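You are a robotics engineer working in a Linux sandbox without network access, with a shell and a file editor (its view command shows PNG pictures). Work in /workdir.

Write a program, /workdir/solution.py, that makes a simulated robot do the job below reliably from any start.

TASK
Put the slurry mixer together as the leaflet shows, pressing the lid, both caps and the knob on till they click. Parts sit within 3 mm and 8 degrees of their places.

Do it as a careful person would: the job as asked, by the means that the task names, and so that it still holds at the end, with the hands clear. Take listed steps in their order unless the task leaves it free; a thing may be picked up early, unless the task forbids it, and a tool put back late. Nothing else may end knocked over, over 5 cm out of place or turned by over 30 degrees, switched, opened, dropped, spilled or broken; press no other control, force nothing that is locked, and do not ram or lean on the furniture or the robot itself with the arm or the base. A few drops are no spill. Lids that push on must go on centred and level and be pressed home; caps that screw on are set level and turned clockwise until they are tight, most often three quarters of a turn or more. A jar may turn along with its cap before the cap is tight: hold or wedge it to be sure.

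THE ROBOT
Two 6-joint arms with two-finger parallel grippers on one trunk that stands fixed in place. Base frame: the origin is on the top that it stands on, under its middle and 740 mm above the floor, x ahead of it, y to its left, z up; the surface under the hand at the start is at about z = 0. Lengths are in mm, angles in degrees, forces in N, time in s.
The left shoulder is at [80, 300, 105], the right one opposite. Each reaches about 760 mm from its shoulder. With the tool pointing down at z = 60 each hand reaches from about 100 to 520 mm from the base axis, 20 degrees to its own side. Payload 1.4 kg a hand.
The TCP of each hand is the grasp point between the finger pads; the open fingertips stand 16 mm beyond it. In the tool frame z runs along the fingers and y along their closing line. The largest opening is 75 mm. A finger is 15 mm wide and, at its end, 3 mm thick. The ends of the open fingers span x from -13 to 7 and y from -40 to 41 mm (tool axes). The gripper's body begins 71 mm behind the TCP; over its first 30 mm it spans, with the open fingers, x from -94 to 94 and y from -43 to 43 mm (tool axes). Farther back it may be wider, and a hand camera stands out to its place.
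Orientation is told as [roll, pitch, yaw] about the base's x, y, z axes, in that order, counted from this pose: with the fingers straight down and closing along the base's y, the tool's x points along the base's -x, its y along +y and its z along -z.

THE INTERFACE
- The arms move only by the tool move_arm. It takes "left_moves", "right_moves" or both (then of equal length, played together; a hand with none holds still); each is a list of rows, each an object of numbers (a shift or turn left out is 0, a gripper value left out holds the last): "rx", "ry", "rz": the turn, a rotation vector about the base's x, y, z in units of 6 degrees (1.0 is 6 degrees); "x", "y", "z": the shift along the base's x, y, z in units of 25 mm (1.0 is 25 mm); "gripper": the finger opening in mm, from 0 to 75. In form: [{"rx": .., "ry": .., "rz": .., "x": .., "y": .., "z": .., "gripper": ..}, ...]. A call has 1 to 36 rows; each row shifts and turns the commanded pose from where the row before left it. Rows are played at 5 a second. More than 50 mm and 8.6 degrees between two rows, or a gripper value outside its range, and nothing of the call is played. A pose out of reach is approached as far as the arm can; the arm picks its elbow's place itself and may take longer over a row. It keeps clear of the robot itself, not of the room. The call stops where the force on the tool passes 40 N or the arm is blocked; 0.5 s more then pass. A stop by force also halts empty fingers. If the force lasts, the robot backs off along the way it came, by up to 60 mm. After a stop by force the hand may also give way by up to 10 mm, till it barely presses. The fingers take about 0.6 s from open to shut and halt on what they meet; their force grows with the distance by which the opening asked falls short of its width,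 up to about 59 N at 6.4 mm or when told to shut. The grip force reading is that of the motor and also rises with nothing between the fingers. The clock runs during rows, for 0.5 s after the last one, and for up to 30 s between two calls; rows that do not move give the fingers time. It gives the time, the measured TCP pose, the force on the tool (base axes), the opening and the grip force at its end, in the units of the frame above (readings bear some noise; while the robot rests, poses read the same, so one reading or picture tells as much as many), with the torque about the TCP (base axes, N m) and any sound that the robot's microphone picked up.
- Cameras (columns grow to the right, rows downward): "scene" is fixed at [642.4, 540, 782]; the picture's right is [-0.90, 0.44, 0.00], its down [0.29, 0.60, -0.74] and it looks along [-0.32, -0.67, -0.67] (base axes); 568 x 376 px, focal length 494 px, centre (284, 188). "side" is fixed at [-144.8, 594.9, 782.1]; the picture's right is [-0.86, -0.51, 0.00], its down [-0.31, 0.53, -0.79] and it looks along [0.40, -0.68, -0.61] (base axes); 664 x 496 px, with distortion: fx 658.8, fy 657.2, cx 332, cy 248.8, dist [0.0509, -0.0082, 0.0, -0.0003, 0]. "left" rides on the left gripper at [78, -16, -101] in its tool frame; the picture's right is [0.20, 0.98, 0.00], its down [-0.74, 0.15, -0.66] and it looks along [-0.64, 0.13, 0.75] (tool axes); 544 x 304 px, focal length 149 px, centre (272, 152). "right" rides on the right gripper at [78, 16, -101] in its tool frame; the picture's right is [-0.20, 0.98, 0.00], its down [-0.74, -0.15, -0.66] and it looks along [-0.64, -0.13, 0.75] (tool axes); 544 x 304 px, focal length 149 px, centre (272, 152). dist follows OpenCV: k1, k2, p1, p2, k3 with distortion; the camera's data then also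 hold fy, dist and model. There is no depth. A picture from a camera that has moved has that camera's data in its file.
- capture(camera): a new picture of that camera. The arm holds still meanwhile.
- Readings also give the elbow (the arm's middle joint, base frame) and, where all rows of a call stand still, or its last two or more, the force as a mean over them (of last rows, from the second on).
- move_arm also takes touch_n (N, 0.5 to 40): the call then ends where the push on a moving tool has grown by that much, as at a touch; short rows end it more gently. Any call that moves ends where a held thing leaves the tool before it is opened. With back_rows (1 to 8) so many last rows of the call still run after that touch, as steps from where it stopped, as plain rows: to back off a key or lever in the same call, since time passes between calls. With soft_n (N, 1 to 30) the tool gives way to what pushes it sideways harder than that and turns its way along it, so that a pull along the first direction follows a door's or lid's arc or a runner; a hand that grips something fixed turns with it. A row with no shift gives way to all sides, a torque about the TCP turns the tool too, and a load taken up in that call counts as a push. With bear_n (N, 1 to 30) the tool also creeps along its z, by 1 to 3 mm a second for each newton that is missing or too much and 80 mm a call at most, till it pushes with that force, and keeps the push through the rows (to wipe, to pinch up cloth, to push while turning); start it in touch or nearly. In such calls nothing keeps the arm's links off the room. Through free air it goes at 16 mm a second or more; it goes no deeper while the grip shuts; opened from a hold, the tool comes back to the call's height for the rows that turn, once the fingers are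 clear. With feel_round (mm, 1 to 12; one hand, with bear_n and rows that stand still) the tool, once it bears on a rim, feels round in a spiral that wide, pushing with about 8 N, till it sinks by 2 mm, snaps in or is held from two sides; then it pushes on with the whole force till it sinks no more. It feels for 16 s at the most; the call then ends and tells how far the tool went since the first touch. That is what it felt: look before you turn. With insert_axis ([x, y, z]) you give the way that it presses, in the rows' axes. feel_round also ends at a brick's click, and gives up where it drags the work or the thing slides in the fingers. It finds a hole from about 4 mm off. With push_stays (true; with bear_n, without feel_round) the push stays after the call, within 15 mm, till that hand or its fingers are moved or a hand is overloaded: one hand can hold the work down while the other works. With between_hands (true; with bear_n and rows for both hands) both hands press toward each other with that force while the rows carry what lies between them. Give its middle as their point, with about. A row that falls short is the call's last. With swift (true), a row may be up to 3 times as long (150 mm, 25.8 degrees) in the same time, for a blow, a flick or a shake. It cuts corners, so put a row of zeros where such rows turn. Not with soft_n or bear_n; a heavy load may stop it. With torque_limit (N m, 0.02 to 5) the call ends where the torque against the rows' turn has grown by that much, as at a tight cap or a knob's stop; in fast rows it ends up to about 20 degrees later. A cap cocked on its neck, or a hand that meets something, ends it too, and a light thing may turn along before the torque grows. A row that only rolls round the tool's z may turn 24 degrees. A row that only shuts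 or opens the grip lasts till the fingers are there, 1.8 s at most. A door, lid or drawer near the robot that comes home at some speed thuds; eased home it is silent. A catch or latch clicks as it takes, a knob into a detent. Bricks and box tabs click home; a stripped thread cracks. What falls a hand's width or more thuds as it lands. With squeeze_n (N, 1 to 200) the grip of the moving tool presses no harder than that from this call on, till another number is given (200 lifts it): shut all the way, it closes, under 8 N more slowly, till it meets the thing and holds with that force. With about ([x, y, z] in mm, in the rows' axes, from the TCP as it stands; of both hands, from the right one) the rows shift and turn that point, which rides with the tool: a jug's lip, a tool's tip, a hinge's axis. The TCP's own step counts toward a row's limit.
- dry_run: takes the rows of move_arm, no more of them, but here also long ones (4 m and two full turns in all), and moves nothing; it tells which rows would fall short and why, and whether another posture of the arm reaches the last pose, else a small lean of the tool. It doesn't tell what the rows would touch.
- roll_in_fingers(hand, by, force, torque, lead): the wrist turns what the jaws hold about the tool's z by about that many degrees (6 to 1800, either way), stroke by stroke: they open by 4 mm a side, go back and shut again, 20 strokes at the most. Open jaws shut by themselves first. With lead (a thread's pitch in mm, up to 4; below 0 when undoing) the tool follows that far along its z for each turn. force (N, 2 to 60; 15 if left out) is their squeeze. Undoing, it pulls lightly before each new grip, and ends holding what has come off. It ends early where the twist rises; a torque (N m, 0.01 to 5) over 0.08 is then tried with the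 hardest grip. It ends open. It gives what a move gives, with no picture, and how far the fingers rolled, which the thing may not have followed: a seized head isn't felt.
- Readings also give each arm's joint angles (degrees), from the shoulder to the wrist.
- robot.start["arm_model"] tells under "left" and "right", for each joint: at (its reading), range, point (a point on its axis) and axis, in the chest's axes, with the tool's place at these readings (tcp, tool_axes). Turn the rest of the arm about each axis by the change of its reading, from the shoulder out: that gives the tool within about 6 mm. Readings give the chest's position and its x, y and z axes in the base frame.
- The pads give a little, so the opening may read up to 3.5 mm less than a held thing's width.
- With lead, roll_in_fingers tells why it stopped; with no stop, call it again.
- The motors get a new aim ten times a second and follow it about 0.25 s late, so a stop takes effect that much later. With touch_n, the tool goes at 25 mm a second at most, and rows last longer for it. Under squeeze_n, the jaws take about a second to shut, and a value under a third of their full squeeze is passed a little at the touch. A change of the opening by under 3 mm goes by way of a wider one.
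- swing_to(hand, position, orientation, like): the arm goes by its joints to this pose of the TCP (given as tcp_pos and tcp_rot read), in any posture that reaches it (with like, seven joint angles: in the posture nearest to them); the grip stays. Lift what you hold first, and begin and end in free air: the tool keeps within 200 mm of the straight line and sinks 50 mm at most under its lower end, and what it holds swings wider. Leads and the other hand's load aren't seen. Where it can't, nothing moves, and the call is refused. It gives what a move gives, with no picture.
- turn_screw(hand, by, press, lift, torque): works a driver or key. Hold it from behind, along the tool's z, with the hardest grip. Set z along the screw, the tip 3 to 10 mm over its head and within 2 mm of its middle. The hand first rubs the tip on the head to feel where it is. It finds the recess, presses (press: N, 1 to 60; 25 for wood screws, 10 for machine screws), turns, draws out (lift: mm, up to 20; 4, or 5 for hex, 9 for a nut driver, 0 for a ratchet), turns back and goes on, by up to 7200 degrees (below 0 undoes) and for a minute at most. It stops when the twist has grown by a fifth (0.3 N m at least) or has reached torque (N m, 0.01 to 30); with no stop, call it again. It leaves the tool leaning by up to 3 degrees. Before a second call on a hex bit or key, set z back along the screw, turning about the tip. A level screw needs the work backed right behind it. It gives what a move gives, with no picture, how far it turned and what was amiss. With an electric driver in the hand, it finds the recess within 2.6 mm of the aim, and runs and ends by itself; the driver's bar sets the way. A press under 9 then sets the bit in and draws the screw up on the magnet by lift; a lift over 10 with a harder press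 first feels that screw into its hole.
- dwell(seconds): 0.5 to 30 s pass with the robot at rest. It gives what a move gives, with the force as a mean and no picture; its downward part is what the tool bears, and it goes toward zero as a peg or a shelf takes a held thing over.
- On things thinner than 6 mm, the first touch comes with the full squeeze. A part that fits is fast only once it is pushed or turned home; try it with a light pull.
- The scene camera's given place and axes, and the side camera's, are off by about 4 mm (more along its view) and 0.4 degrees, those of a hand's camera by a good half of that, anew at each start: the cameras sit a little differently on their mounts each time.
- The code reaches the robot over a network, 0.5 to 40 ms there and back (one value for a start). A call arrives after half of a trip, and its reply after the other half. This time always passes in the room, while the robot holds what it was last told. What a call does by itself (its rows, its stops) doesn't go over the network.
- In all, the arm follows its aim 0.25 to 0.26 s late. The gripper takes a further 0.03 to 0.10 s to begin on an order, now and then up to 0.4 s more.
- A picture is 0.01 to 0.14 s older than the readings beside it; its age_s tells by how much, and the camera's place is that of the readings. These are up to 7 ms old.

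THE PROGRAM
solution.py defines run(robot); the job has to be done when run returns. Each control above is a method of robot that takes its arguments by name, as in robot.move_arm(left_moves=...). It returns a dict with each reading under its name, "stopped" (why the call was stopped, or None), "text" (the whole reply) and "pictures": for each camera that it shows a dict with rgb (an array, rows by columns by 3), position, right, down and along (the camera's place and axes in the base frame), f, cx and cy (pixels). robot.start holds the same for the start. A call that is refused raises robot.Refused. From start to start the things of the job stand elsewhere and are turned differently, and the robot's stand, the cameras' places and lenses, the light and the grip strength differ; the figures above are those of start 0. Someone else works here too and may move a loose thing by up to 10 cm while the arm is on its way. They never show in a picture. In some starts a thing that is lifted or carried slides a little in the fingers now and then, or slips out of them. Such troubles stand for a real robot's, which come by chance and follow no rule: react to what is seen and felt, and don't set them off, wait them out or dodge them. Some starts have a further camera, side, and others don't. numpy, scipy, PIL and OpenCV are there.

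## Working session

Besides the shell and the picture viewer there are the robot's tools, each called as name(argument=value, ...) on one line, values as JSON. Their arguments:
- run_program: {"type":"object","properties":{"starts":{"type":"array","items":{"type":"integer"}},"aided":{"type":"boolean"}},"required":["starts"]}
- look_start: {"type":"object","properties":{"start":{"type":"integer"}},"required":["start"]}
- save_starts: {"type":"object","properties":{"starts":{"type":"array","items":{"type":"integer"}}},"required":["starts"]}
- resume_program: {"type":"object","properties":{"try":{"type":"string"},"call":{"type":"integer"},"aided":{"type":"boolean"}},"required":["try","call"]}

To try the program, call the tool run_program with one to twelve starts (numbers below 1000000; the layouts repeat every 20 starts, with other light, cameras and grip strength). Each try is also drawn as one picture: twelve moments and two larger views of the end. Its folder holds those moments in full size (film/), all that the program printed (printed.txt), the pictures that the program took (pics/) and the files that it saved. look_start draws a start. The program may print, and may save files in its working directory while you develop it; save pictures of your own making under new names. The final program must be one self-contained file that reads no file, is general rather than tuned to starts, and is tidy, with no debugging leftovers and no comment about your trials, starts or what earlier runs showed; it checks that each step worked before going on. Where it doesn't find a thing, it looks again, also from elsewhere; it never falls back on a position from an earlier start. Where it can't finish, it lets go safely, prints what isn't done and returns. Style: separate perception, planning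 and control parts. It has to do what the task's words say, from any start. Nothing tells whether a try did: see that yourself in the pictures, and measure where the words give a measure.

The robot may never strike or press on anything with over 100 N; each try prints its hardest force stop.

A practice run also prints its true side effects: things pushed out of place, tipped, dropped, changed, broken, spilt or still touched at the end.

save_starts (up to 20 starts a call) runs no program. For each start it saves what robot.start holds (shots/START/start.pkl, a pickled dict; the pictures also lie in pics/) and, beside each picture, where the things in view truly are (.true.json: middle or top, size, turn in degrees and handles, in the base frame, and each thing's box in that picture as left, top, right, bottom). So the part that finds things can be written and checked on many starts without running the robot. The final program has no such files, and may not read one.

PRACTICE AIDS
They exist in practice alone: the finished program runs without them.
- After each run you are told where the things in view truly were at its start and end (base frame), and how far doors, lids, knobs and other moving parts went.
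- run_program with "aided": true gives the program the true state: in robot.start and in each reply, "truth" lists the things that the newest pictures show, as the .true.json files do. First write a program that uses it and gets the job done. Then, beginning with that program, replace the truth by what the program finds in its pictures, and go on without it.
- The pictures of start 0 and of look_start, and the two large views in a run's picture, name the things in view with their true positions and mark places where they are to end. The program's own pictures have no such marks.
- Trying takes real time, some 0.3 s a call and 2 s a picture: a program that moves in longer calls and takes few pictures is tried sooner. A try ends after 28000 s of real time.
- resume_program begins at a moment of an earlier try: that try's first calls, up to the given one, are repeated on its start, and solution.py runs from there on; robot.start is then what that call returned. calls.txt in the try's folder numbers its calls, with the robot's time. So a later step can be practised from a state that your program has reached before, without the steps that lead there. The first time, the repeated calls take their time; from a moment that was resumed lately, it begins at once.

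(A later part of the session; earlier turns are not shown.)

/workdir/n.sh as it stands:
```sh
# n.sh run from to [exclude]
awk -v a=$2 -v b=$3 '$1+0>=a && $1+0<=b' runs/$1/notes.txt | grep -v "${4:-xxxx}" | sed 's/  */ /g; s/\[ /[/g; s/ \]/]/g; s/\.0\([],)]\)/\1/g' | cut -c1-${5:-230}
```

run_program(starts=[14,15,0,1,4,5,10,11], aided=true)

```text
start 14: the program ran to its end; ended at 1052 s after 447 calls; force stops 0; side effects: none; picture: runs/021_start14/film.png
truly, at the start (base frame, mm): mixer jug middle [349.0, -117.0, 55.0], turned -83.0 degrees; square shaft middle [472.0, -33.0, 81.0], turned -89.0 degrees; wire beater middle [214.0, 29.0, 15.0], turned -112.0 degrees; beater spacer middle [432.0, -104.0, 6.0], turned 60.0 degrees; wire beater middle [369.0, 32.0, 15.0], turned 117.0 degrees; shaft bush middle [221.0, -308.0, 12.0], turned 128.0 degrees; mixer crank middle [248.0, -98.0, 12.0], turned -115.0 degrees; mixer lid middle [434.0, -269.0, 13.0], turned 82.0 degrees; shaft cap middle [181.0, -63.0, 8.0], turned 81.0 degrees; crank knob middle [443.0, -155.0, 14.0], turned 21.0 degrees; spout cap middle [146.0, -119.0, 8.0], turned -89.0 degrees; broccoli crown middle [386.0, 279.0, 29.0], turned -146.0 degrees; broccoli crown middle [386.0, 207.0, 29.0], turned -99.0 degrees; pineapple chunk middle [312.0, 279.0, 18.0], turned -177.0 degrees; pineapple chunk middle [313.0, 206.0, 18.0], turned -130.0 degrees; vegetable board middle [314.0, 207.0, 5.0], turned -90.0 degrees
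truly, at the end (base frame, mm): mixer jug middle [349.0, -116.0, 55.0], turned -83.0 degrees; square shaft middle [347.0, -96.0, 83.0], turned -84.0 degrees; wire beater middle [347.0, -97.0, 43.0], turned -168.0 degrees; beater spacer middle [347.0, -96.0, 65.0], turned 96.0 degrees; wire beater middle [347.0, -96.0, 85.0], turned -171.0 degrees; shaft bush middle [347.0, -96.0, 126.0], turned -172.0 degrees; mixer crank middle [349.0, -115.0, 150.0], turned -84.0 degrees; mixer lid middle [347.0, -97.0, 115.0], turned -82.0 degrees; shaft cap middle [347.0, -96.0, 158.0], turned 51.0 degrees; crank knob middle [352.0, -138.0, 160.0], turned 6.0 degrees; spout cap middle [313.0, -102.0, 123.0], turned -104.0 degrees; pineapple chunk middle [312.0, 279.0, 18.0], turned -177.0 degrees; broccoli crown middle [386.0, 279.0, 29.0], turned -146.0 degrees; mushroom cap middle [242.0, 279.0, 21.0], turned 121.0 degrees; pineapple chunk middle [313.0, 206.0, 18.0], turned -130.0 degrees; broccoli crown middle [386.0, 207.0, 29.0], turned -99.0 degrees
The mixer is put together.

start 15: the program ran to its end; ended at 1017 s after 439 calls; force stops 0; side effects: none; picture: runs/021_start15/film.png
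truly, at the start (base frame, mm): mixer jug middle [387.0, -121.0, 55.0], turned -90.0 degrees; square shaft middle [462.0, -8.0, 81.0], turned -95.0 degrees; wire beater middle [129.0, -57.0, 15.0], turned 72.0 degrees; beater spacer middle [217.0, -228.0, 6.0], turned -89.0 degrees; wire beater middle [271.0, 38.0, 15.0], turned -106.0 degrees; shaft bush middle [176.0, -169.0, 12.0], turned -19.0 degrees; mixer crank middle [241.0, -91.0, 12.0], turned 93.0 degrees; mixer lid middle [406.0, -291.0, 13.0], turned 10.0 degrees; shaft cap middle [479.0, -116.0, 8.0], turned -129.0 degrees; crank knob middle [257.0, -234.0, 14.0], turned 31.0 degrees; spout cap middle [310.0, -314.0, 8.0], turned -117.0 degrees; broccoli crown middle [386.0, 279.0, 29.0], turned -146.0 degrees; broccoli crown middle [386.0, 207.0, 29.0], turned -99.0 degrees; pineapple chunk middle [312.0, 279.0, 18.0], turned -177.0 degrees; pineapple chunk middle [313.0, 206.0, 18.0], turned -130.0 degrees; vegetable board middle [314.0, 207.0, 5.0], turned -90.0 degrees
truly, at the end (base frame, mm): mixer jug middle [387.0, -121.0, 55.0], turned -90.0 degrees; square shaft middle [387.0, -101.0, 83.0], turned -89.0 degrees; wire beater middle [387.0, -101.0, 44.0], turned 1.0 degrees; beater spacer middle [387.0, -101.0, 65.0], turned -90.0 degrees; wire beater middle [388.0, -101.0, 85.0], turned -179.0 degrees; shaft bush middle [387.0, -101.0, 126.0], turned -87.0 degrees; mixer crank middle [389.0, -121.0, 150.0], turned -89.0 degrees; mixer lid middle [387.0, -101.0, 115.0], turned -91.0 degrees; shaft cap middle [388.0, -101.0, 158.0], turned 157.0 degrees; crank knob middle [389.0, -143.0, 160.0], turned 57.0 degrees; spout cap middle [353.0, -101.0, 123.0], turned -80.0 degrees; pineapple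 chunk middle [312.0, 279.0, 18.0], turned -177.0 degrees; broccoli crown middle [386.0, 279.0, 29.0], turned -146.0 degrees; mushroom cap middle [242.0, 279.0, 21.0], turned 121.0 degrees; pineapple chunk middle [313.0, 206.0, 18.0], turned -130.0 degrees; broccoli crown middle [386.0, 207.0, 29.0], turned -99.0 degrees
The mixer is put together.

start 0: the program ran to its end; ended at 1113 s after 452 calls; force stops 0; side effects: none; picture: runs/021_start0/film.png
truly, at the start (base frame, mm): mixer jug middle [241.0, -196.0, 55.0], turned -107.0 degrees; square shaft middle [465.0, 19.0, 81.0], turned -84.0 degrees; wire beater middle [136.0, -25.0, 15.0], turned -157.0 degrees; beater spacer middle [467.0, 116.0, 6.0], turned 41.0 degrees; wire beater middle [367.0, 26.0, 15.0], turned -46.0 degrees; shaft bush middle [455.0, -137.0, 12.0], turned 134.0 degrees; mixer crank middle [376.0, -103.0, 12.0], turned 79.0 degrees; mixer lid middle [398.0, -235.0, 13.0], turned -73.0 degrees; shaft cap middle [497.0, -213.0, 8.0], turned -129.0 degrees; crank knob middle [235.0, -33.0, 14.0], turned -84.0 degrees; spout cap middle [491.0, -321.0, 8.0], turned 17.0 degrees; broccoli crown middle [386.0, 279.0, 29.0], turned -146.0 degrees; broccoli crown middle [386.0, 207.0, 29.0], turned -99.0 degrees; pineapple chunk middle [312.0, 279.0, 18.0], turned -177.0 degrees; pineapple chunk middle [313.0, 206.0, 18.0], turned -130.0 degrees; vegetable board middle [314.0, 207.0, 5.0], turned -90.0 degrees
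truly, at the end (base frame, mm): mixer jug middle [241.0, -196.0, 55.0], turned -107.0 degrees; wire beater middle [247.0, -177.0, 43.0], turned 163.0 degrees; beater spacer middle [247.0, -177.0, 65.0], turned -14.0 degrees; wire beater middle [247.0, -176.0, 85.0], turned -106.0 degrees; shaft bush middle [247.0, -177.0, 126.0], turned 164.0 degrees; mixer crank middle [241.0, -196.0, 150.0], turned -107.0 degrees; mixer lid middle [247.0, -177.0, 115.0], turned -107.0 degrees; shaft cap middle [247.0, -177.0, 158.0], turned -115.0 degrees; crank knob middle [235.0, -218.0, 159.0], turned -118.0 degrees; spout cap middle [214.0, -167.0, 123.0], turned 38.0 degrees; pineapple chunk middle [312.0, 279.0, 18.0], turned -177.0 degrees; broccoli crown middle [386.0, 279.0, 29.0], turned -146.0 degrees; mushroom cap middle [242.0, 279.0, 21.0], turned 121.0 degrees; pineapple chunk middle [313.0, 206.0, 18.0], turned -130.0 degrees; broccoli crown middle [386.0, 207.0, 29.0], turned -99.0 degrees; mushroom cap middle [242.0, 207.0, 21.0], turned 168.0 degrees
The mixer is put together.

start 1: the program ran to its end; ended at 1072 s after 455 calls; force stops 0; side effects: none; picture: runs/021_start1/film.png
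truly, at the start (base frame, mm): mixer jug middle [356.0, -135.0, 55.0], turned -90.0 degrees; square shaft middle [468.0, -10.0, 81.0], turned -95.0 degrees; wire beater middle [184.0, -87.0, 15.0], turned -106.0 degrees; beater spacer middle [306.0, -251.0, 6.0], turned 53.0 degrees; wire beater middle [288.0, 13.0, 15.0], turned -94.0 degrees; shaft bush middle [482.0, -225.0, 12.0], turned -23.0 degrees; mixer crank middle [409.0, -288.0, 12.0], turned -150.0 degrees; mixer lid middle [206.0, -257.0, 13.0], turned -116.0 degrees; shaft cap middle [120.0, 48.0, 8.0], turned -12.0 degrees; crank knob middle [377.0, -15.0, 14.0], turned 129.0 degrees; spout cap middle [438.0, -97.0, 8.0], turned -129.0 degrees; broccoli crown middle [386.0, 279.0, 29.0], turned -146.0 degrees; broccoli crown middle [386.0, 207.0, 29.0], turned -99.0 degrees; pineapple chunk middle [312.0, 279.0, 18.0], turned -177.0 degrees; pineapple chunk middle [313.0, 206.0, 18.0], turned -130.0 degrees; vegetable board middle [314.0, 207.0, 5.0], turned -90.0 degrees
truly, at the end (base frame, mm): mixer jug middle [356.0, -135.0, 55.0], turned -90.0 degrees; square shaft middle [356.0, -114.0, 83.0], turned -90.0 degrees; wire beater middle [356.0, -114.0, 85.0], turned -81.0 degrees; beater spacer middle [356.0, -114.0, 65.0], turned 98.0 degrees; wire beater middle [356.0, -114.0, 44.0], turned -82.0 degrees; shaft bush middle [356.0, -115.0, 126.0], turned 1.0 degrees; mixer crank middle [355.0, -134.0, 150.0], turned -90.0 degrees; mixer lid middle [356.0, -115.0, 115.0], turned -90.0 degrees; shaft cap middle [355.0, -114.0, 158.0], turned -57.0 degrees; crank knob middle [355.0, -157.0, 160.0], turned 170.0 degrees; spout cap middle [322.0, -115.0, 123.0], turned -106.0 degrees; pineapple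 chunk middle [312.0, 279.0, 18.0], turned -177.0 degrees; broccoli crown middle [386.0, 279.0, 29.0], turned -146.0 degrees; mushroom cap middle [242.0, 279.0, 21.0], turned 121.0 degrees; vegetable board middle [314.0, 207.0, 5.0], turned -90.0 degrees; skewer rack middle [361.0, 445.0, 94.0], turned -90.0 degrees
The mixer is put together.

start 4: the program ran to its end; ended at 1102 s after 448 calls; force stops 0; side effects: none; picture: runs/021_start4/film.png
truly, at the start (base frame, mm): mixer jug middle [445.0, -138.0, 55.0], turned -100.0 degrees; square shaft middle [416.0, 8.0, 81.0], turned -79.0 degrees; wire beater middle [126.0, -144.0, 15.0], turned 165.0 degrees; beater spacer middle [256.0, -145.0, 6.0], turned 0.0 degrees; wire beater middle [326.0, 39.0, 15.0], turned -6.0 degrees; shaft bush middle [270.0, -45.0, 12.0], turned -85.0 degrees; mixer crank middle [233.0, -262.0, 12.0], turned 109.0 degrees; mixer lid middle [346.0, -287.0, 13.0], turned -99.0 degrees; shaft cap middle [135.0, -240.0, 8.0], turned 41.0 degrees; crank knob middle [330.0, -123.0, 14.0], turned 34.0 degrees; spout cap middle [491.0, -326.0, 8.0], turned 77.0 degrees; broccoli crown middle [386.0, 279.0, 29.0], turned -146.0 degrees; broccoli crown middle [386.0, 207.0, 29.0], turned -99.0 degrees; pineapple chunk middle [312.0, 279.0, 18.0], turned -177.0 degrees; pineapple chunk middle [313.0, 206.0, 18.0], turned -130.0 degrees; vegetable board middle [314.0, 207.0, 5.0], turned -90.0 degrees
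truly, at the end (base frame, mm): mixer jug middle [445.0, -138.0, 55.0], turned -100.0 degrees; square shaft middle [450.0, -118.0, 83.0], turned -101.0 degrees; wire beater middle [450.0, -118.0, 86.0], turned 169.0 degrees; beater spacer middle [450.0, -118.0, 65.0], turned -8.0 degrees; wire beater middle [449.0, -118.0, 44.0], turned -11.0 degrees; shaft bush middle [450.0, -118.0, 126.0], turned -98.0 degrees; mixer crank middle [447.0, -138.0, 150.0], turned -101.0 degrees; mixer lid middle [449.0, -118.0, 115.0], turned -100.0 degrees; shaft cap middle [450.0, -119.0, 158.0], turned -35.0 degrees; crank knob middle [443.0, -160.0, 160.0], turned 19.0 degrees; spout cap middle [416.0, -112.0, 123.0], turned 104.0 degrees; broccoli crown middle [386.0, 279.0, 29.0], turned -146.0 degrees; broccoli crown middle [386.0, 207.0, 29.0], turned -99.0 degrees; pineapple chunk middle [313.0, 206.0, 18.0], turned -130.0 degrees; mushroom cap middle [242.0, 207.0, 21.0], turned 168.0 degrees; vegetable board middle [314.0, 207.0, 5.0], turned -90.0 degrees
The mixer is put together.

start 5: the program ran to its end; ended at 1189 s after 495 calls; force stops 0; side effects: none; picture: runs/021_start5/film.png
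truly, at the start (base frame, mm): mixer jug middle [357.0, -224.0, 55.0], turned -94.0 degrees; square shaft middle [473.0, -46.0, 81.0], turned -98.0 degrees; wire beater middle [155.0, -130.0, 15.0], turned -25.0 degrees; beater spacer middle [483.0, -160.0, 6.0], turned -63.0 degrees; wire beater middle [285.0, -73.0, 15.0], turned -29.0 degrees; shaft bush middle [121.0, -448.0, 12.0], turned 140.0 degrees; mixer crank middle [191.0, -380.0, 12.0], turned -10.0 degrees; mixer lid middle [395.0, -384.0, 13.0], turned 169.0 degrees; shaft cap middle [307.0, -322.0, 8.0], turned -89.0 degrees; crank knob middle [381.0, -104.0, 14.0], turned 13.0 degrees; spout cap middle [265.0, -290.0, 8.0], turned 45.0 degrees; skewer rack middle [361.0, 345.0, 94.0], turned -90.0 degrees; broccoli crown middle [386.0, 179.0, 29.0], turned -146.0 degrees; pineapple chunk middle [312.0, 179.0, 18.0], turned -177.0 degrees; steel skewer middle [411.0, 483.0, 90.0], turned -90.0 degrees; broccoli crown middle [386.0, 107.0, 29.0], turned -99.0 degrees
truly, at the end (base frame, mm): mixer jug middle [357.0, -224.0, 55.0], turned -94.0 degrees; square shaft middle [359.0, -204.0, 83.0], turned -94.0 degrees; wire beater middle [358.0, -204.0, 44.0], turned -93.0 degrees; beater spacer middle [358.0, -204.0, 65.0], turned -5.0 degrees; wire beater middle [359.0, -204.0, 85.0], turned -5.0 degrees; shaft bush middle [359.0, -205.0, 126.0], turned -91.0 degrees; mixer crank middle [358.0, -224.0, 150.0], turned -95.0 degrees; mixer lid middle [358.0, -205.0, 115.0], turned -95.0 degrees; shaft cap middle [359.0, -205.0, 158.0], turned -90.0 degrees; crank knob middle [356.0, -247.0, 160.0], turned 60.0 degrees; spout cap middle [325.0, -202.0, 123.0], turned 70.0 degrees; pineapple chunk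 middle [312.0, 179.0, 18.0], turned -177.0 degrees; broccoli crown middle [386.0, 179.0, 29.0], turned -146.0 degrees; mushroom cap middle [242.0, 179.0, 21.0], turned 121.0 degrees; pineapple chunk middle [313.0, 106.0, 18.0], turned -130.0 degrees; broccoli crown middle [386.0, 107.0, 29.0], turned -99.0 degrees
Setback with the knob: it is not where it was
The mixer is put together.

start 10: the program ran to its end; ended at 1048 s after 444 calls; force stops 0; side effects: none; picture: runs/021_start10/film.png
truly, at the start (base frame, mm): mixer jug middle [301.0, -112.0, 55.0], turned -87.0 degrees; square shaft middle [451.0, -9.0, 81.0], turned -70.0 degrees; wire beater middle [110.0, -101.0, 15.0], turned -13.0 degrees; beater spacer middle [388.0, -174.0, 6.0], turned 179.0 degrees; wire beater middle [264.0, 25.0, 15.0], turned 114.0 degrees; shaft bush middle [185.0, -131.0, 12.0], turned 177.0 degrees; mixer crank middle [280.0, -300.0, 12.0], turned 128.0 degrees; mixer lid middle [395.0, -291.0, 13.0], turned -114.0 degrees; shaft cap middle [196.0, -175.0, 8.0], turned 12.0 degrees; crank knob middle [212.0, -231.0, 14.0], turned -120.0 degrees; spout cap middle [219.0, -59.0, 8.0], turned -36.0 degrees; broccoli crown middle [386.0, 279.0, 29.0], turned -146.0 degrees; broccoli crown middle [386.0, 207.0, 29.0], turned -99.0 degrees; pineapple chunk middle [312.0, 279.0, 18.0], turned -177.0 degrees; pineapple chunk middle [313.0, 206.0, 18.0], turned -130.0 degrees; vegetable board middle [314.0, 207.0, 5.0], turned -90.0 degrees
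truly, at the end (base frame, mm): mixer jug middle [301.0, -112.0, 55.0], turned -87.0 degrees; square shaft middle [301.0, -92.0, 83.0], turned -87.0 degrees; wire beater middle [301.0, -91.0, 44.0], turned -89.0 degrees; beater spacer middle [300.0, -91.0, 65.0], turned -177.0 degrees; wire beater middle [302.0, -91.0, 85.0], turned 93.0 degrees; shaft bush middle [301.0, -92.0, 126.0], turned -176.0 degrees; mixer crank middle [303.0, -111.0, 150.0], turned -87.0 degrees; mixer lid middle [300.0, -92.0, 115.0], turned -87.0 degrees; shaft cap middle [301.0, -91.0, 158.0], turned 19.0 degrees; crank knob middle [304.0, -133.0, 160.0], turned -82.0 degrees; spout cap middle [267.0, -93.0, 123.0], turned -27.0 degrees; pineapple chunk middle [312.0, 279.0, 18.0], turned -177.0 degrees; broccoli crown middle [386.0, 279.0, 29.0], turned -146.0 degrees; mushroom cap middle [242.0, 279.0, 21.0], turned 121.0 degrees; pineapple chunk middle [313.0, 206.0, 18.0], turned -130.0 degrees; broccoli crown middle [386.0, 207.0, 29.0], turned -99.0 degrees
The mixer is put together.

start 11: the program ran to its end; ended at 1009 s after 442 calls; force stops 0; side effects: none; picture: runs/021_start11/film.png
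truly, at the start (base frame, mm): mixer jug middle [350.0, -106.0, 55.0], turned 9.0 degrees; square shaft middle [473.0, -27.0, 81.0], turned -102.0 degrees; wire beater middle [220.0, 37.0, 15.0], turned -92.0 degrees; beater spacer middle [458.0, -286.0, 6.0], turned -106.0 degrees; wire beater middle [373.0, 42.0, 15.0], turned -94.0 degrees; shaft bush middle [206.0, -309.0, 12.0], turned 108.0 degrees; mixer crank middle [210.0, -219.0, 12.0], turned -65.0 degrees; mixer lid middle [133.0, -86.0, 13.0], turned 67.0 degrees; shaft cap middle [112.0, -196.0, 8.0], turned 56.0 degrees; crank knob middle [296.0, -229.0, 14.0], turned 49.0 degrees; spout cap middle [158.0, -229.0, 8.0], turned 76.0 degrees; broccoli crown middle [386.0, 279.0, 29.0], turned -146.0 degrees; broccoli crown middle [386.0, 207.0, 29.0], turned -99.0 degrees; pineapple chunk middle [312.0, 279.0, 18.0], turned -177.0 degrees; pineapple chunk middle [313.0, 206.0, 18.0], turned -130.0 degrees; vegetable board middle [314.0, 207.0, 5.0], turned -90.0 degrees
truly, at the end (base frame, mm): mixer jug middle [350.0, -106.0, 55.0], turned 9.0 degrees; square shaft middle [331.0, -108.0, 83.0], turned -172.0 degrees; wire beater middle [331.0, -109.0, 86.0], turned -81.0 degrees; beater spacer middle [331.0, -108.0, 65.0], turned -81.0 degrees; wire beater middle [331.0, -109.0, 44.0], turned -81.0 degrees; shaft bush middle [331.0, -109.0, 126.0], turned -173.0 degrees; mixer crank middle [351.0, -105.0, 150.0], turned 8.0 degrees; mixer lid middle [330.0, -109.0, 115.0], turned 7.0 degrees; shaft cap middle [331.0, -108.0, 158.0], turned -63.0 degrees; crank knob middle [374.0, -102.0, 159.0], turned 55.0 degrees; spout cap middle [334.0, -143.0, 123.0], turned -13.0 degrees; pineapple chunk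 middle [312.0, 279.0, 18.0], turned -177.0 degrees; broccoli crown middle [386.0, 279.0, 29.0], turned -146.0 degrees; mushroom cap middle [242.0, 279.0, 21.0], turned 121.0 degrees; pineapple chunk middle [313.0, 206.0, 18.0], turned -130.0 degrees; broccoli crown middle [386.0, 207.0, 29.0], turned -99.0 degrees
Setback with the shaft: it has to be grasped another way
The mixer is put together.
```

View /workdir/runs/021_start14/film.png

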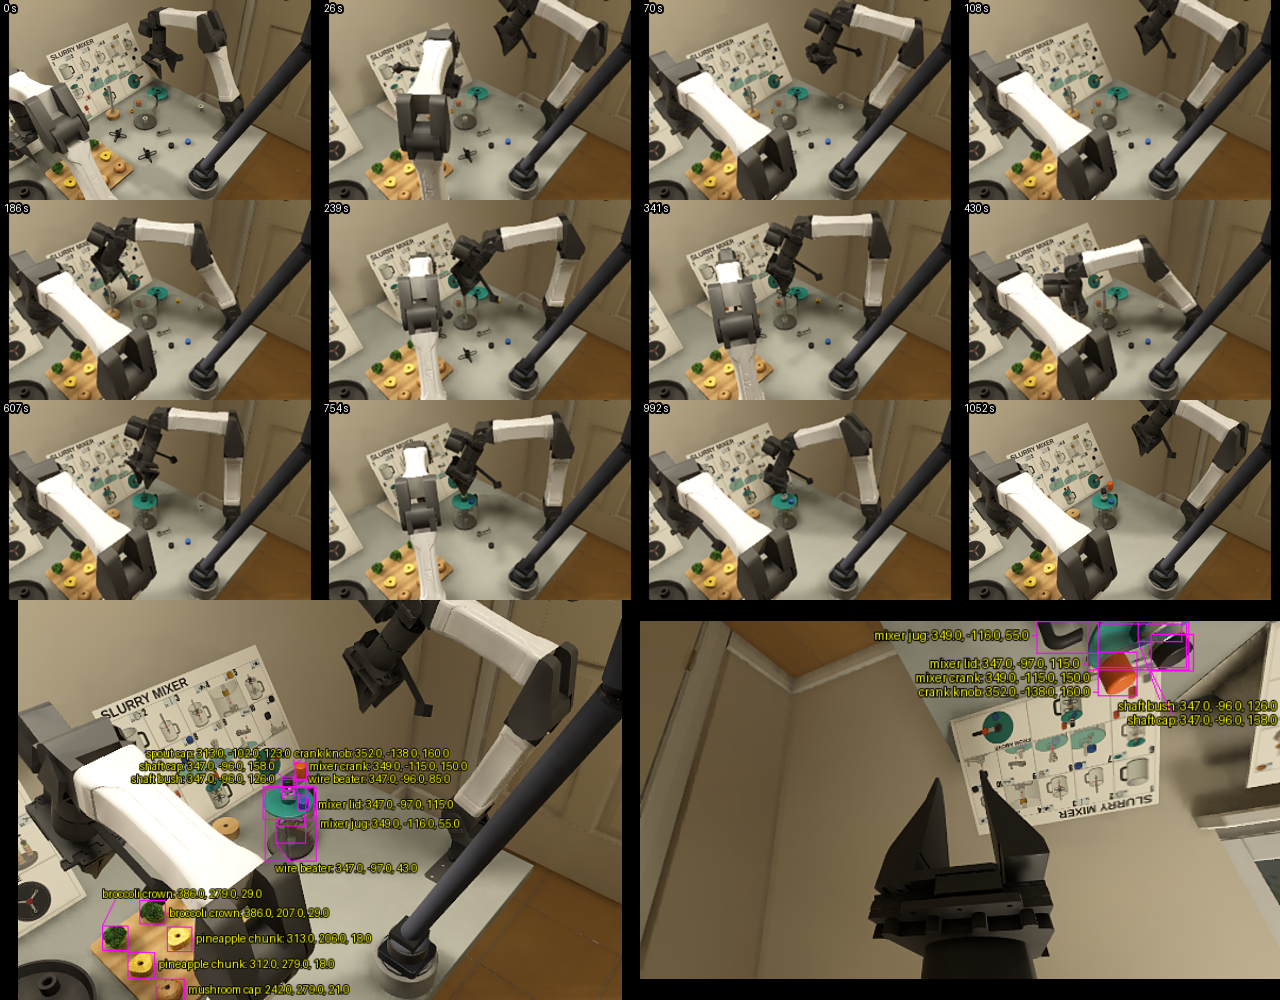

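```bash
cd /workdir && rm -rf bak/m5 && cp -r m bak/m5; cat b.py; for r in runs/021_*; do echo $r $(grep -c "heard" $r/notes.txt) $(grep -c RESYNC $r/notes.txt) $(grep -c "no way" $r/notes.txt) $(tail -1 $r/notes.txt); done; grep -h TEXT runs/021_*/notes.txt | cut -d' ' -f2- | cut -c1-150 | sort | uniq -c | sort -rn | head
```

```text
import sys,glob,pickle,numpy as np
src=''.join(open(f).read() for f in sorted(glob.glob('/workdir/m/[a-z]_*.py')))
A=[a for a in sys.argv[1:] if not a.endswith('.py')]
if A:
    _,ST,S=pickle.load(open(A[0]+'/snaps.pkl','rb'))
    S={k:v for k,v in S.items() if k not in('truth','text')}
    S['pictures']={h:{k:(np.asarray(v).tolist()) for k,v in p.items() if k!='rgb'} for h,p in S['pictures'].items()}
    src=src.replace('_RESUME = None','_RESUME = '+repr((ST[int(A[1])],S)))
for f in sys.argv[1:]:
    if f.endswith('.py'): src=src.replace('\n_run = run\n','\n'+open(f).read()+'\n_run = run\n')
open('/workdir/solution.py','w').write(src);compile(src,'s','exec')
runs/021_start0 4 0 0 452 END cpu 158
runs/021_start1 4 2 0 455 END cpu 157
runs/021_start10 4 0 0 444 END cpu 154
runs/021_start11 4 0 1 442 END cpu 154
runs/021_start14 4 0 0 447 END cpu 159
runs/021_start15 4 0 0 439 END cpu 156
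runs/021_start4 4 2 0 448 END cpu 146
runs/021_start5 4 0 0 495 END cpu 161
     32 TEXT heard: snap
```

run_program(starts=[13,16,17,18,19,22,26,27], aided=true)

```text
start 13: the program ran to its end; ended at 1077 s after 448 calls; force stops 0; side effects: none; picture: runs/022_start13/film.png
truly, at the start (base frame, mm): mixer jug middle [337.0, -138.0, 55.0], turned -90.0 degrees; square shaft middle [466.0, 32.0, 81.0], turned -93.0 degrees; wire beater middle [262.0, 11.0, 15.0], turned -99.0 degrees; beater spacer middle [220.0, -194.0, 6.0], turned 60.0 degrees; wire beater middle [373.0, 6.0, 15.0], turned -77.0 degrees; shaft bush middle [188.0, 41.0, 12.0], turned 171.0 degrees; mixer crank middle [303.0, -261.0, 12.0], turned 114.0 degrees; mixer lid middle [458.0, -259.0, 13.0], turned -98.0 degrees; shaft cap middle [432.0, -123.0, 8.0], turned -46.0 degrees; crank knob middle [204.0, -104.0, 14.0], turned 52.0 degrees; spout cap middle [157.0, -64.0, 8.0], turned 36.0 degrees; broccoli crown middle [386.0, 279.0, 29.0], turned -146.0 degrees; broccoli crown middle [386.0, 207.0, 29.0], turned -99.0 degrees; pineapple chunk middle [312.0, 279.0, 18.0], turned -177.0 degrees; pineapple chunk middle [313.0, 206.0, 18.0], turned -130.0 degrees; vegetable board middle [314.0, 207.0, 5.0], turned -90.0 degrees
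truly, at the end (base frame, mm): mixer jug middle [337.0, -138.0, 55.0], turned -90.0 degrees; square shaft middle [337.0, -118.0, 83.0], turned -179.0 degrees; wire beater middle [337.0, -119.0, 43.0], turned -88.0 degrees; beater spacer middle [337.0, -119.0, 65.0], turned 91.0 degrees; wire beater middle [337.0, -119.0, 85.0], turned -89.0 degrees; shaft bush middle [337.0, -119.0, 126.0], turned 93.0 degrees; mixer crank middle [336.0, -139.0, 150.0], turned -89.0 degrees; mixer lid middle [337.0, -118.0, 115.0], turned -89.0 degrees; shaft cap middle [337.0, -118.0, 158.0], turned -128.0 degrees; crank knob middle [337.0, -161.0, 160.0], turned 19.0 degrees; spout cap middle [303.0, -119.0, 123.0], turned 7.0 degrees; pineapple chunk middle [312.0, 279.0, 18.0], turned -177.0 degrees; broccoli crown middle [386.0, 279.0, 29.0], turned -146.0 degrees; mushroom cap middle [242.0, 279.0, 21.0], turned 121.0 degrees; pineapple chunk middle [313.0, 206.0, 18.0], turned -130.0 degrees; vegetable board middle [314.0, 207.0, 5.0], turned -90.0 degrees
Setback with the shaft: it has to be grasped another way
The mixer is put together.

start 16: the program ran to its end; ended at 1192 s after 469 calls; force stops 0; side effects: none; picture: runs/022_start16/film.png
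truly, at the start (base frame, mm): mixer jug middle [432.0, -129.0, 55.0], turned -116.0 degrees; square shaft middle [468.0, 3.0, 81.0], turned -91.0 degrees; wire beater middle [136.0, 27.0, 15.0], turned 104.0 degrees; beater spacer middle [327.0, -122.0, 6.0], turned -175.0 degrees; wire beater middle [304.0, 31.0, 15.0], turned -43.0 degrees; shaft bush middle [201.0, -279.0, 12.0], turned 180.0 degrees; mixer crank middle [264.0, -314.0, 12.0], turned 101.0 degrees; mixer lid middle [102.0, -136.0, 13.0], turned -114.0 degrees; shaft cap middle [373.0, -291.0, 8.0], turned -23.0 degrees; crank knob middle [228.0, -83.0, 14.0], turned -164.0 degrees; spout cap middle [213.0, -146.0, 8.0], turned -148.0 degrees; broccoli crown middle [386.0, 279.0, 29.0], turned -146.0 degrees; broccoli crown middle [386.0, 207.0, 29.0], turned -99.0 degrees; pineapple chunk middle [312.0, 279.0, 18.0], turned -177.0 degrees; pineapple chunk middle [313.0, 206.0, 18.0], turned -130.0 degrees; vegetable board middle [314.0, 207.0, 5.0], turned -90.0 degrees
truly, at the end (base frame, mm): mixer jug middle [432.0, -129.0, 55.0], turned -116.0 degrees; square shaft middle [441.0, -110.0, 83.0], turned -26.0 degrees; wire beater middle [441.0, -110.0, 85.0], turned 63.0 degrees; beater spacer middle [441.0, -111.0, 65.0], turned 152.0 degrees; wire beater middle [441.0, -110.0, 43.0], turned -27.0 degrees; shaft bush middle [441.0, -110.0, 126.0], turned -25.0 degrees; mixer crank middle [432.0, -128.0, 150.0], turned -116.0 degrees; mixer lid middle [441.0, -111.0, 115.0], turned -116.0 degrees; shaft cap middle [441.0, -110.0, 158.0], turned 3.0 degrees; crank knob middle [423.0, -148.0, 160.0], turned 165.0 degrees; spout cap middle [410.0, -96.0, 123.0], turned -176.0 degrees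; pineapple chunk middle [312.0, 279.0, 18.0], turned -177.0 degrees; broccoli crown middle [386.0, 279.0, 29.0], turned -146.0 degrees; mushroom cap middle [242.0, 279.0, 21.0], turned 121.0 degrees; pineapple chunk middle [313.0, 206.0, 18.0], turned -130.0 degrees; broccoli crown middle [386.0, 207.0, 29.0], turned -99.0 degrees
The mixer is put together.

start 17: the program ran to its end; ended at 1136 s after 458 calls; force stops 0; side effects: none; picture: runs/022_start17/film.png
truly, at the start (base frame, mm): mixer jug middle [346.0, -116.0, 55.0], turned -89.0 degrees; square shaft middle [427.0, 11.0, 81.0], turned -94.0 degrees; wire beater middle [167.0, -36.0, 15.0], turned 23.0 degrees; beater spacer middle [455.0, -60.0, 6.0], turned -36.0 degrees; wire beater middle [298.0, 34.0, 15.0], turned -102.0 degrees; shaft bush middle [475.0, -111.0, 12.0], turned -12.0 degrees; mixer crank middle [251.0, -306.0, 12.0], turned 12.0 degrees; mixer lid middle [459.0, -285.0, 13.0], turned 170.0 degrees; shaft cap middle [164.0, -155.0, 8.0], turned -39.0 degrees; crank knob middle [244.0, -219.0, 14.0], turned -76.0 degrees; spout cap middle [216.0, -157.0, 8.0], turned -98.0 degrees; broccoli crown middle [386.0, 279.0, 29.0], turned -146.0 degrees; broccoli crown middle [386.0, 207.0, 29.0], turned -99.0 degrees; pineapple chunk middle [312.0, 279.0, 18.0], turned -177.0 degrees; pineapple chunk middle [313.0, 206.0, 18.0], turned -130.0 degrees; vegetable board middle [314.0, 207.0, 5.0], turned -90.0 degrees
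truly, at the end (base frame, mm): mixer jug middle [346.0, -116.0, 55.0], turned -89.0 degrees; square shaft middle [347.0, -96.0, 83.0], turned -179.0 degrees; wire beater middle [346.0, -95.0, 86.0], turned 1.0 degrees; beater spacer middle [347.0, -96.0, 65.0], turned -89.0 degrees; wire beater middle [347.0, -95.0, 44.0], turned -86.0 degrees; shaft bush middle [347.0, -96.0, 126.0], turned 3.0 degrees; mixer crank middle [348.0, -115.0, 150.0], turned -89.0 degrees; mixer lid middle [346.0, -96.0, 115.0], turned -89.0 degrees; shaft cap middle [347.0, -95.0, 158.0], turned -36.0 degrees; crank knob middle [349.0, -137.0, 160.0], turned -54.0 degrees; spout cap middle [312.0, -97.0, 123.0], turned -91.0 degrees; pineapple chunk middle [312.0, 279.0, 18.0], turned -177.0 degrees; broccoli crown middle [386.0, 279.0, 29.0], turned -146.0 degrees; mushroom cap middle [242.0, 279.0, 21.0], turned 121.0 degrees; pineapple chunk middle [313.0, 206.0, 18.0], turned -130.0 degrees; broccoli crown middle [386.0, 207.0, 29.0], turned -99.0 degrees
The mixer is put together.

start 18: the program ran to its end; ended at 1140 s after 439 calls; force stops 0; side effects: none; picture: runs/022_start18/film.png
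truly, at the start (base frame, mm): mixer jug middle [335.0, -118.0, 55.0], turned -2.0 degrees; square shaft middle [464.0, 21.0, 81.0], turned -90.0 degrees; wire beater middle [146.0, 17.0, 15.0], turned 82.0 degrees; beater spacer middle [370.0, 1.0, 6.0], turned -133.0 degrees; wire beater middle [251.0, 33.0, 15.0], turned -79.0 degrees; shaft bush middle [486.0, -45.0, 12.0], turned 65.0 degrees; mixer crank middle [186.0, -65.0, 12.0], turned 147.0 degrees; mixer lid middle [401.0, -340.0, 13.0], turned -20.0 degrees; shaft cap middle [303.0, -332.0, 8.0], turned 122.0 degrees; crank knob middle [274.0, -272.0, 14.0], turned 88.0 degrees; spout cap middle [222.0, -208.0, 8.0], turned 84.0 degrees; broccoli crown middle [386.0, 279.0, 29.0], turned -146.0 degrees; broccoli crown middle [386.0, 207.0, 29.0], turned -99.0 degrees; pineapple chunk middle [312.0, 279.0, 18.0], turned -177.0 degrees; pineapple chunk middle [313.0, 206.0, 18.0], turned -130.0 degrees; vegetable board middle [314.0, 207.0, 5.0], turned -90.0 degrees
truly, at the end (base frame, mm): mixer jug middle [335.0, -118.0, 55.0], turned -2.0 degrees; square shaft middle [315.0, -117.0, 83.0], turned -91.0 degrees; wire beater middle [315.0, -117.0, 85.0], turned -1.0 degrees; beater spacer middle [315.0, -117.0, 65.0], turned -92.0 degrees; wire beater middle [314.0, -118.0, 43.0], turned -91.0 degrees; shaft bush middle [316.0, -117.0, 126.0], turned 89.0 degrees; mixer crank middle [335.0, -117.0, 150.0], turned -1.0 degrees; mixer lid middle [315.0, -117.0, 115.0], turned -2.0 degrees; shaft cap middle [315.0, -117.0, 158.0], turned 169.0 degrees; crank knob middle [358.0, -118.0, 160.0], turned 109.0 degrees; spout cap middle [314.0, -151.0, 123.0], turned 128.0 degrees; pineapple chunk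 middle [313.0, 206.0, 18.0], turned -130.0 degrees; broccoli crown middle [386.0, 207.0, 29.0], turned -99.0 degrees; mushroom cap middle [242.0, 207.0, 21.0], turned 168.0 degrees; vegetable board middle [314.0, 207.0, 5.0], turned -90.0 degrees; skewer rack middle [361.0, 445.0, 94.0], turned -90.0 degrees
The mixer is put together.

start 19: the program ran to its end; ended at 1109 s after 460 calls; force stops 0; side effects: none; picture: runs/022_start19/film.png
truly, at the start (base frame, mm): mixer jug middle [354.0, -115.0, 55.0], turned -86.0 degrees; square shaft middle [461.0, 1.0, 81.0], turned -83.0 degrees; wire beater middle [226.0, -66.0, 15.0], turned -28.0 degrees; beater spacer middle [225.0, -167.0, 6.0], turned -126.0 degrees; wire beater middle [356.0, 18.0, 15.0], turned -74.0 degrees; shaft bush middle [484.0, -188.0, 12.0], turned -157.0 degrees; mixer crank middle [128.0, -48.0, 12.0], turned -164.0 degrees; mixer lid middle [315.0, -268.0, 13.0], turned 97.0 degrees; shaft cap middle [489.0, -240.0, 8.0], turned 78.0 degrees; crank knob middle [116.0, -2.0, 14.0], turned 173.0 degrees; spout cap middle [175.0, -160.0, 8.0], turned -110.0 degrees; broccoli crown middle [386.0, 279.0, 29.0], turned -146.0 degrees; broccoli crown middle [386.0, 207.0, 29.0], turned -99.0 degrees; pineapple chunk middle [312.0, 279.0, 18.0], turned -177.0 degrees; pineapple chunk middle [313.0, 206.0, 18.0], turned -130.0 degrees; vegetable board middle [314.0, 207.0, 5.0], turned -90.0 degrees
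truly, at the end (base frame, mm): mixer jug middle [354.0, -115.0, 55.0], turned -86.0 degrees; wire beater middle [352.0, -95.0, 43.0], turned 4.0 degrees; beater spacer middle [353.0, -95.0, 65.0], turned -86.0 degrees; wire beater middle [353.0, -96.0, 85.0], turned -86.0 degrees; shaft bush middle [353.0, -95.0, 126.0], turned -175.0 degrees; mixer crank middle [354.0, -115.0, 150.0], turned -86.0 degrees; mixer lid middle [352.0, -95.0, 115.0], turned -86.0 degrees; shaft cap middle [353.0, -95.0, 158.0], turned 103.0 degrees; crank knob middle [356.0, -138.0, 159.0], turned 120.0 degrees; spout cap middle [319.0, -98.0, 123.0], turned -100.0 degrees; pineapple chunk middle [312.0, 279.0, 18.0], turned -177.0 degrees; broccoli crown middle [386.0, 279.0, 29.0], turned -146.0 degrees; mushroom cap middle [242.0, 279.0, 21.0], turned 121.0 degrees; pineapple chunk middle [313.0, 206.0, 18.0], turned -130.0 degrees; broccoli crown middle [386.0, 207.0, 29.0], turned -99.0 degrees; mushroom cap middle [242.0, 207.0, 21.0], turned 168.0 degrees
The mixer is put together.

start 22: the program ran to its end; ended at 1135 s after 503 calls; force stops 0; side effects: none; picture: runs/022_start22/film.png
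truly, at the start (base frame, mm): mixer jug middle [439.0, -149.0, 55.0], turned 114.0 degrees; square shaft middle [471.0, -11.0, 81.0], turned -67.0 degrees; wire beater middle [191.0, -73.0, 15.0], turned -79.0 degrees; beater spacer middle [125.0, -242.0, 6.0], turned 92.0 degrees; wire beater middle [364.0, 13.0, 15.0], turned -58.0 degrees; shaft bush middle [311.0, -111.0, 12.0], turned -148.0 degrees; mixer crank middle [311.0, -290.0, 12.0], turned -89.0 degrees; mixer lid middle [435.0, -316.0, 13.0], turned 112.0 degrees; shaft cap middle [248.0, -147.0, 8.0], turned -37.0 degrees; crank knob middle [168.0, -225.0, 14.0], turned 119.0 degrees; spout cap middle [266.0, 42.0, 8.0], turned -59.0 degrees; broccoli crown middle [386.0, 279.0, 29.0], turned -146.0 degrees; broccoli crown middle [386.0, 207.0, 29.0], turned -99.0 degrees; pineapple chunk middle [312.0, 279.0, 18.0], turned -177.0 degrees; pineapple chunk middle [313.0, 206.0, 18.0], turned -130.0 degrees; vegetable board middle [314.0, 207.0, 5.0], turned -90.0 degrees
truly, at the end (base frame, mm): mixer jug middle [440.0, -149.0, 55.0], turned 114.0 degrees; square shaft middle [448.0, -167.0, 83.0], turned -67.0 degrees; wire beater middle [448.0, -168.0, 44.0], turned -156.0 degrees; beater spacer middle [448.0, -167.0, 65.0], turned 24.0 degrees; wire beater middle [448.0, -167.0, 86.0], turned -67.0 degrees; shaft bush middle [448.0, -167.0, 126.0], turned -157.0 degrees; mixer crank middle [441.0, -149.0, 150.0], turned 114.0 degrees; mixer lid middle [448.0, -167.0, 115.0], turned 115.0 degrees; shaft cap middle [449.0, -167.0, 158.0], turned -60.0 degrees; crank knob middle [432.0, -128.0, 160.0], turned 144.0 degrees; spout cap middle [479.0, -153.0, 123.0], turned -101.0 degrees;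 broccoli crown middle [386.0, 279.0, 29.0], turned -146.0 degrees; pineapple chunk middle [313.0, 206.0, 18.0], turned -130.0 degrees; broccoli crown middle [386.0, 207.0, 29.0], turned -99.0 degrees; vegetable board middle [314.0, 207.0, 5.0], turned -90.0 degrees; pineapple chunk middle [314.0, 133.0, 18.0], turned -83.0 degrees
Setback with the lid: it is not where it was
The mixer is put together.

start 26: the program ran to its end; ended at 1358 s after 540 calls; force stops 0; side effects: none; picture: runs/022_start26/film.png
truly, at the start (base frame, mm): mixer jug middle [372.0, -133.0, 55.0], turned -88.0 degrees; square shaft middle [471.0, 53.0, 81.0], turned -80.0 degrees; wire beater middle [251.0, -42.0, 15.0], turned -14.0 degrees; beater spacer middle [470.0, -105.0, 6.0], turned -144.0 degrees; wire beater middle [367.0, 26.0, 15.0], turned -166.0 degrees; shaft bush middle [290.0, -194.0, 12.0], turned -69.0 degrees; mixer crank middle [168.0, -223.0, 12.0], turned 48.0 degrees; mixer lid middle [450.0, -284.0, 13.0], turned -178.0 degrees; shaft cap middle [291.0, -236.0, 8.0], turned -170.0 degrees; crank knob middle [364.0, -306.0, 14.0], turned 34.0 degrees; spout cap middle [246.0, 49.0, 8.0], turned 28.0 degrees; broccoli crown middle [386.0, 279.0, 29.0], turned -146.0 degrees; broccoli crown middle [386.0, 207.0, 29.0], turned -99.0 degrees; pineapple chunk middle [312.0, 279.0, 18.0], turned -177.0 degrees; pineapple chunk middle [313.0, 206.0, 18.0], turned -130.0 degrees; vegetable board middle [314.0, 207.0, 5.0], turned -90.0 degrees
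truly, at the end (base frame, mm): mixer jug middle [372.0, -133.0, 55.0], turned -88.0 degrees; square shaft middle [371.0, -113.0, 83.0], turned -87.0 degrees; wire beater middle [371.0, -112.0, 43.0], turned 7.0 degrees; beater spacer middle [371.0, -112.0, 65.0], turned 5.0 degrees; wire beater middle [371.0, -112.0, 85.0], turned -175.0 degrees; shaft bush middle [371.0, -113.0, 126.0], turned -83.0 degrees; mixer crank middle [372.0, -133.0, 150.0], turned -87.0 degrees; mixer lid middle [371.0, -113.0, 115.0], turned -88.0 degrees; shaft cap middle [371.0, -113.0, 158.0], turned -151.0 degrees; crank knob middle [373.0, -155.0, 160.0], turned 63.0 degrees; spout cap middle [337.0, -114.0, 123.0], turned -1.0 degrees; pineapple chunk middle [312.0, 279.0, 18.0], turned -177.0 degrees; broccoli crown middle [386.0, 279.0, 29.0], turned -146.0 degrees; pineapple chunk middle [313.0, 206.0, 18.0], turned -130.0 degrees; broccoli crown middle [386.0, 207.0, 29.0], turned -99.0 degrees; mushroom cap middle [242.0, 207.0, 21.0], turned 168.0 degrees
Setback with the spacer: it is not in the fingers
Setback with the spacer: it is not in the fingers
The mixer is put together.

start 27: the program ran to its end; ended at 1082 s after 450 calls; force stops 0; side effects: none; picture: runs/022_start27/film.png
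truly, at the start (base frame, mm): mixer jug middle [348.0, -127.0, 55.0], turned -160.0 degrees; square shaft middle [461.0, -2.0, 81.0], turned -67.0 degrees; wire beater middle [187.0, 29.0, 15.0], turned 172.0 degrees; beater spacer middle [205.0, -310.0, 6.0], turned 176.0 degrees; wire beater middle [324.0, 19.0, 15.0], turned 61.0 degrees; shaft bush middle [154.0, -318.0, 12.0], turned 97.0 degrees; mixer crank middle [146.0, -69.0, 12.0], turned 56.0 degrees; mixer lid middle [326.0, -287.0, 13.0], turned -132.0 degrees; shaft cap middle [214.0, -94.0, 8.0], turned -87.0 degrees; crank knob middle [181.0, -144.0, 14.0], turned -143.0 degrees; spout cap middle [80.0, -181.0, 8.0], turned 8.0 degrees; broccoli crown middle [386.0, 279.0, 29.0], turned -146.0 degrees; broccoli crown middle [386.0, 207.0, 29.0], turned -99.0 degrees; pineapple chunk middle [312.0, 279.0, 18.0], turned -177.0 degrees; pineapple chunk middle [313.0, 206.0, 18.0], turned -130.0 degrees; vegetable board middle [314.0, 207.0, 5.0], turned -90.0 degrees
truly, at the end (base frame, mm): mixer jug middle [348.0, -127.0, 55.0], turned -160.0 degrees; square shaft middle [367.0, -120.0, 83.0], turned -70.0 degrees; wire beater middle [367.0, -119.0, 85.0], turned -158.0 degrees; beater spacer middle [367.0, -119.0, 65.0], turned -70.0 degrees; wire beater middle [367.0, -120.0, 44.0], turned 111.0 degrees; shaft bush middle [366.0, -120.0, 126.0], turned -162.0 degrees; mixer crank middle [348.0, -125.0, 150.0], turned -160.0 degrees; mixer lid middle [366.0, -120.0, 115.0], turned -160.0 degrees; shaft cap middle [367.0, -119.0, 158.0], turned -112.0 degrees; crank knob middle [327.0, -133.0, 160.0], turned -142.0 degrees; spout cap middle [354.0, -89.0, 123.0], turned 94.0 degrees; pineapple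 chunk middle [312.0, 279.0, 18.0], turned -177.0 degrees; broccoli crown middle [386.0, 279.0, 29.0], turned -146.0 degrees; pineapple chunk middle [313.0, 206.0, 18.0], turned -130.0 degrees; broccoli crown middle [386.0, 207.0, 29.0], turned -99.0 degrees; mushroom cap middle [242.0, 207.0, 21.0], turned 168.0 degrees
The mixer is put together.
```

```bash
cd /workdir && sh n.sh 022_start26 44 58 "find" 200; grep -n -E "hold|SETBACK" runs/022_start26/notes.txt | head -8 | cut -c1-160; echo; sh n.sh 022_start13 44 60 find 200; echo;  sh n.sh 021_start11 44 56 find 200
```

```text
44 leaflet 516.97 [40 42 46 51 58 67 79 93 103 98 85 72 61 53 47 42 37 34 31 29 27 26]
44 SAVE 0 cpu 60
44 grasp spacer -5.59 False tilt 10 [25. 42. 71. 57. 89. 4.] [39. 3. 125. 47. 79. -67.]
47 drift [-1.2 0.2 0.3 0. -0.1 0.1]
47 confirm spacer 0.46 [0.21 0.21 0. 0. -0. 0.12]
48 down [1.8 0.21 1.39 0.08 -0.27 -0.09]
49 drift [-1.4 0.3 0.6 -0.2 -0.2 0.]
49 confirm spacer 0.34 [-0.04 -0.24 0. -0. 0. -0.12]
50 down [1.75 -0.61 0.25 0.3 -0.43 -0.11]
51 settle [0.38 -0.41 -1.03 -0.01 0.09 -0.04]
52 grip 16.60
54 drift [-1.1 1.2 0.6 0. -0.2 -0.]
54 hold 0.05 0.06 [0.3 0.34 0.26 -0.18 0.11 -0.38] [2.01 0.58 -1.51 -0.17 4.02 -0.11] 16.60
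55 SETBACK it is not in the fingers
24:54 hold 0.05 0.06 [ 0.3   0.34  0.26 -0.18  0.11 -0.38] [ 2.01  0.58 -1.51 -0.17  4.02 -0.11] 16.60
25:55 SETBACK it is not in the fingers
49:95 hold 0.06 0.06 [-0.38 -0.02 -0.34 -0.09  0.4   0.08] [ 0.06 -0.02 -0.4   0.11  2.57  0.01] 16.60
50:96 SETBACK it is not in the fingers
78:140 hold 0.43 0.49 [ 0.11  0.63 -0.08 -0.22  0.21 -0.32] [-0.34  0.15  3.84 -0.11 13.04  0.02] 16.60
80:144 hold 0.32 0.32 [ 0.05  0.19  0.45 -0.2   0.93 -0.02] [-0.52  0.09  1.96 -0.2   3.12 -0.02] 16.60
92:159 hold 0.52 0.54 [-1.32  0.03  0.7   2.83 -0.66  2.21] [-0.4  -0.92 13.11  2.72 -4.42  1.54] 7.40
94:162 hold 0.60 0.62 [ 1.66 -0.05 -0.9   2.27  0.68  2.36] [ 1.71 -0.39  3.39  1.42 -0.58  1.3 ] 7.40

44 leaflet 519.72 [51 57 64 75 87 101 112 106 91 78 68 59 51 46 41 38 34 32 30 28 26 25]
44 SAVE 0 cpu 60
44 SAVE 0 cpu 69
44 grasp shaft 41.13 True tilt 45 [47. 33. 67. 47. 121. 40.] [44. -13. 121. 35. 117. 33.]
47 drift [0.2 1.1 -0.6 -0.1 0.1 0.1]
47 confirm shaft 0.67 [-0.14 1.93 0. -0.61 0.03 -7.65]
48 down [0.2 -0.82 -4.91 -0.83 0.42 0.04]
49 settle [-0.75 0.09 -2.41 -0.19 -0.11 -0.05]
50 drift [0.6 0.8 -0.1 -0.3 -0. 0.2]
50 confirm shaft 0.76 [-0.16 -1.12 -0. -1.96 -0.1 -7.49]
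50 SETBACK it has to be grasped another way
51 grasp shaft 43.71 True tilt 40 [34. 30. 71. 43. 67. -32.] [41. -9. 116. 41. 113. 33.]
55 drift [-1.7 5.2 -0.4 1.1 0.5 -1.7]
55 confirm shaft 0.65 [-2.37 1.06 -0. 0.41 -0.76 -5.67]
56 down [0.25 1.33 -2. -0.23 -0.17 0.35]
57 drift [-1. 4. 1.2 1. 0.1 -1.6]
57 confirm shaft 0.59 [3.59 -0.29 -0. 0.02 -0.13 -3.91]
58 down [1.16 -0.34 -0.88 -0.32 -0.02 0.04]
59 grip 7.40

44 leaflet 510.80 [57 64 74 87 102 107 98 83 70 59 51 45 40 36 33 30 28 27 25 24 23 22]
44 SAVE 0 cpu 62
44 SAVE 0 cpu 70
44 grasp shaft 43.39 True tilt 40 [41. 29. 71. 52. 119. 42.] [43. -12. 119. 38. 110. 26.]
47 drift [0.5 0.2 -0.2 -0.2 0.1 0.1]
47 confirm shaft 0.70 [-0.51 0.22 0. -1.37 0.17 -7.07]
48 down [-0.69 0.09 -2.99 -0.35 0.73 0.58]
49 drift [1.1 0.1 0.2 -0.4 0.1 -0.1]
49 confirm shaft 0.74 [-0.44 -0.21 0. 0.02 0.02 -6.98]
49 SETBACK it has to be grasped another way
50 grasp shaft 44.83 True tilt 35 [29. 27. 72. 49. 70. -32.] [41. -8. 113. 44. 107. 26.]
54 drift [0.6 1.3 -0.9 0.7 0.2 -0.]
54 confirm shaft 0.70 [0.59 0.3 0. 1.18 0.87 13.22]
55 down [-0.03 0.07 -4.73 -0.42 0.38 -0.42]
56 drift [0.6 0.2 -0.1 0.2 0.1 -0.1]
56 confirm shaft 0.78 [0.55 -0.1 0. 0.03 -0.75 -3.49]
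```

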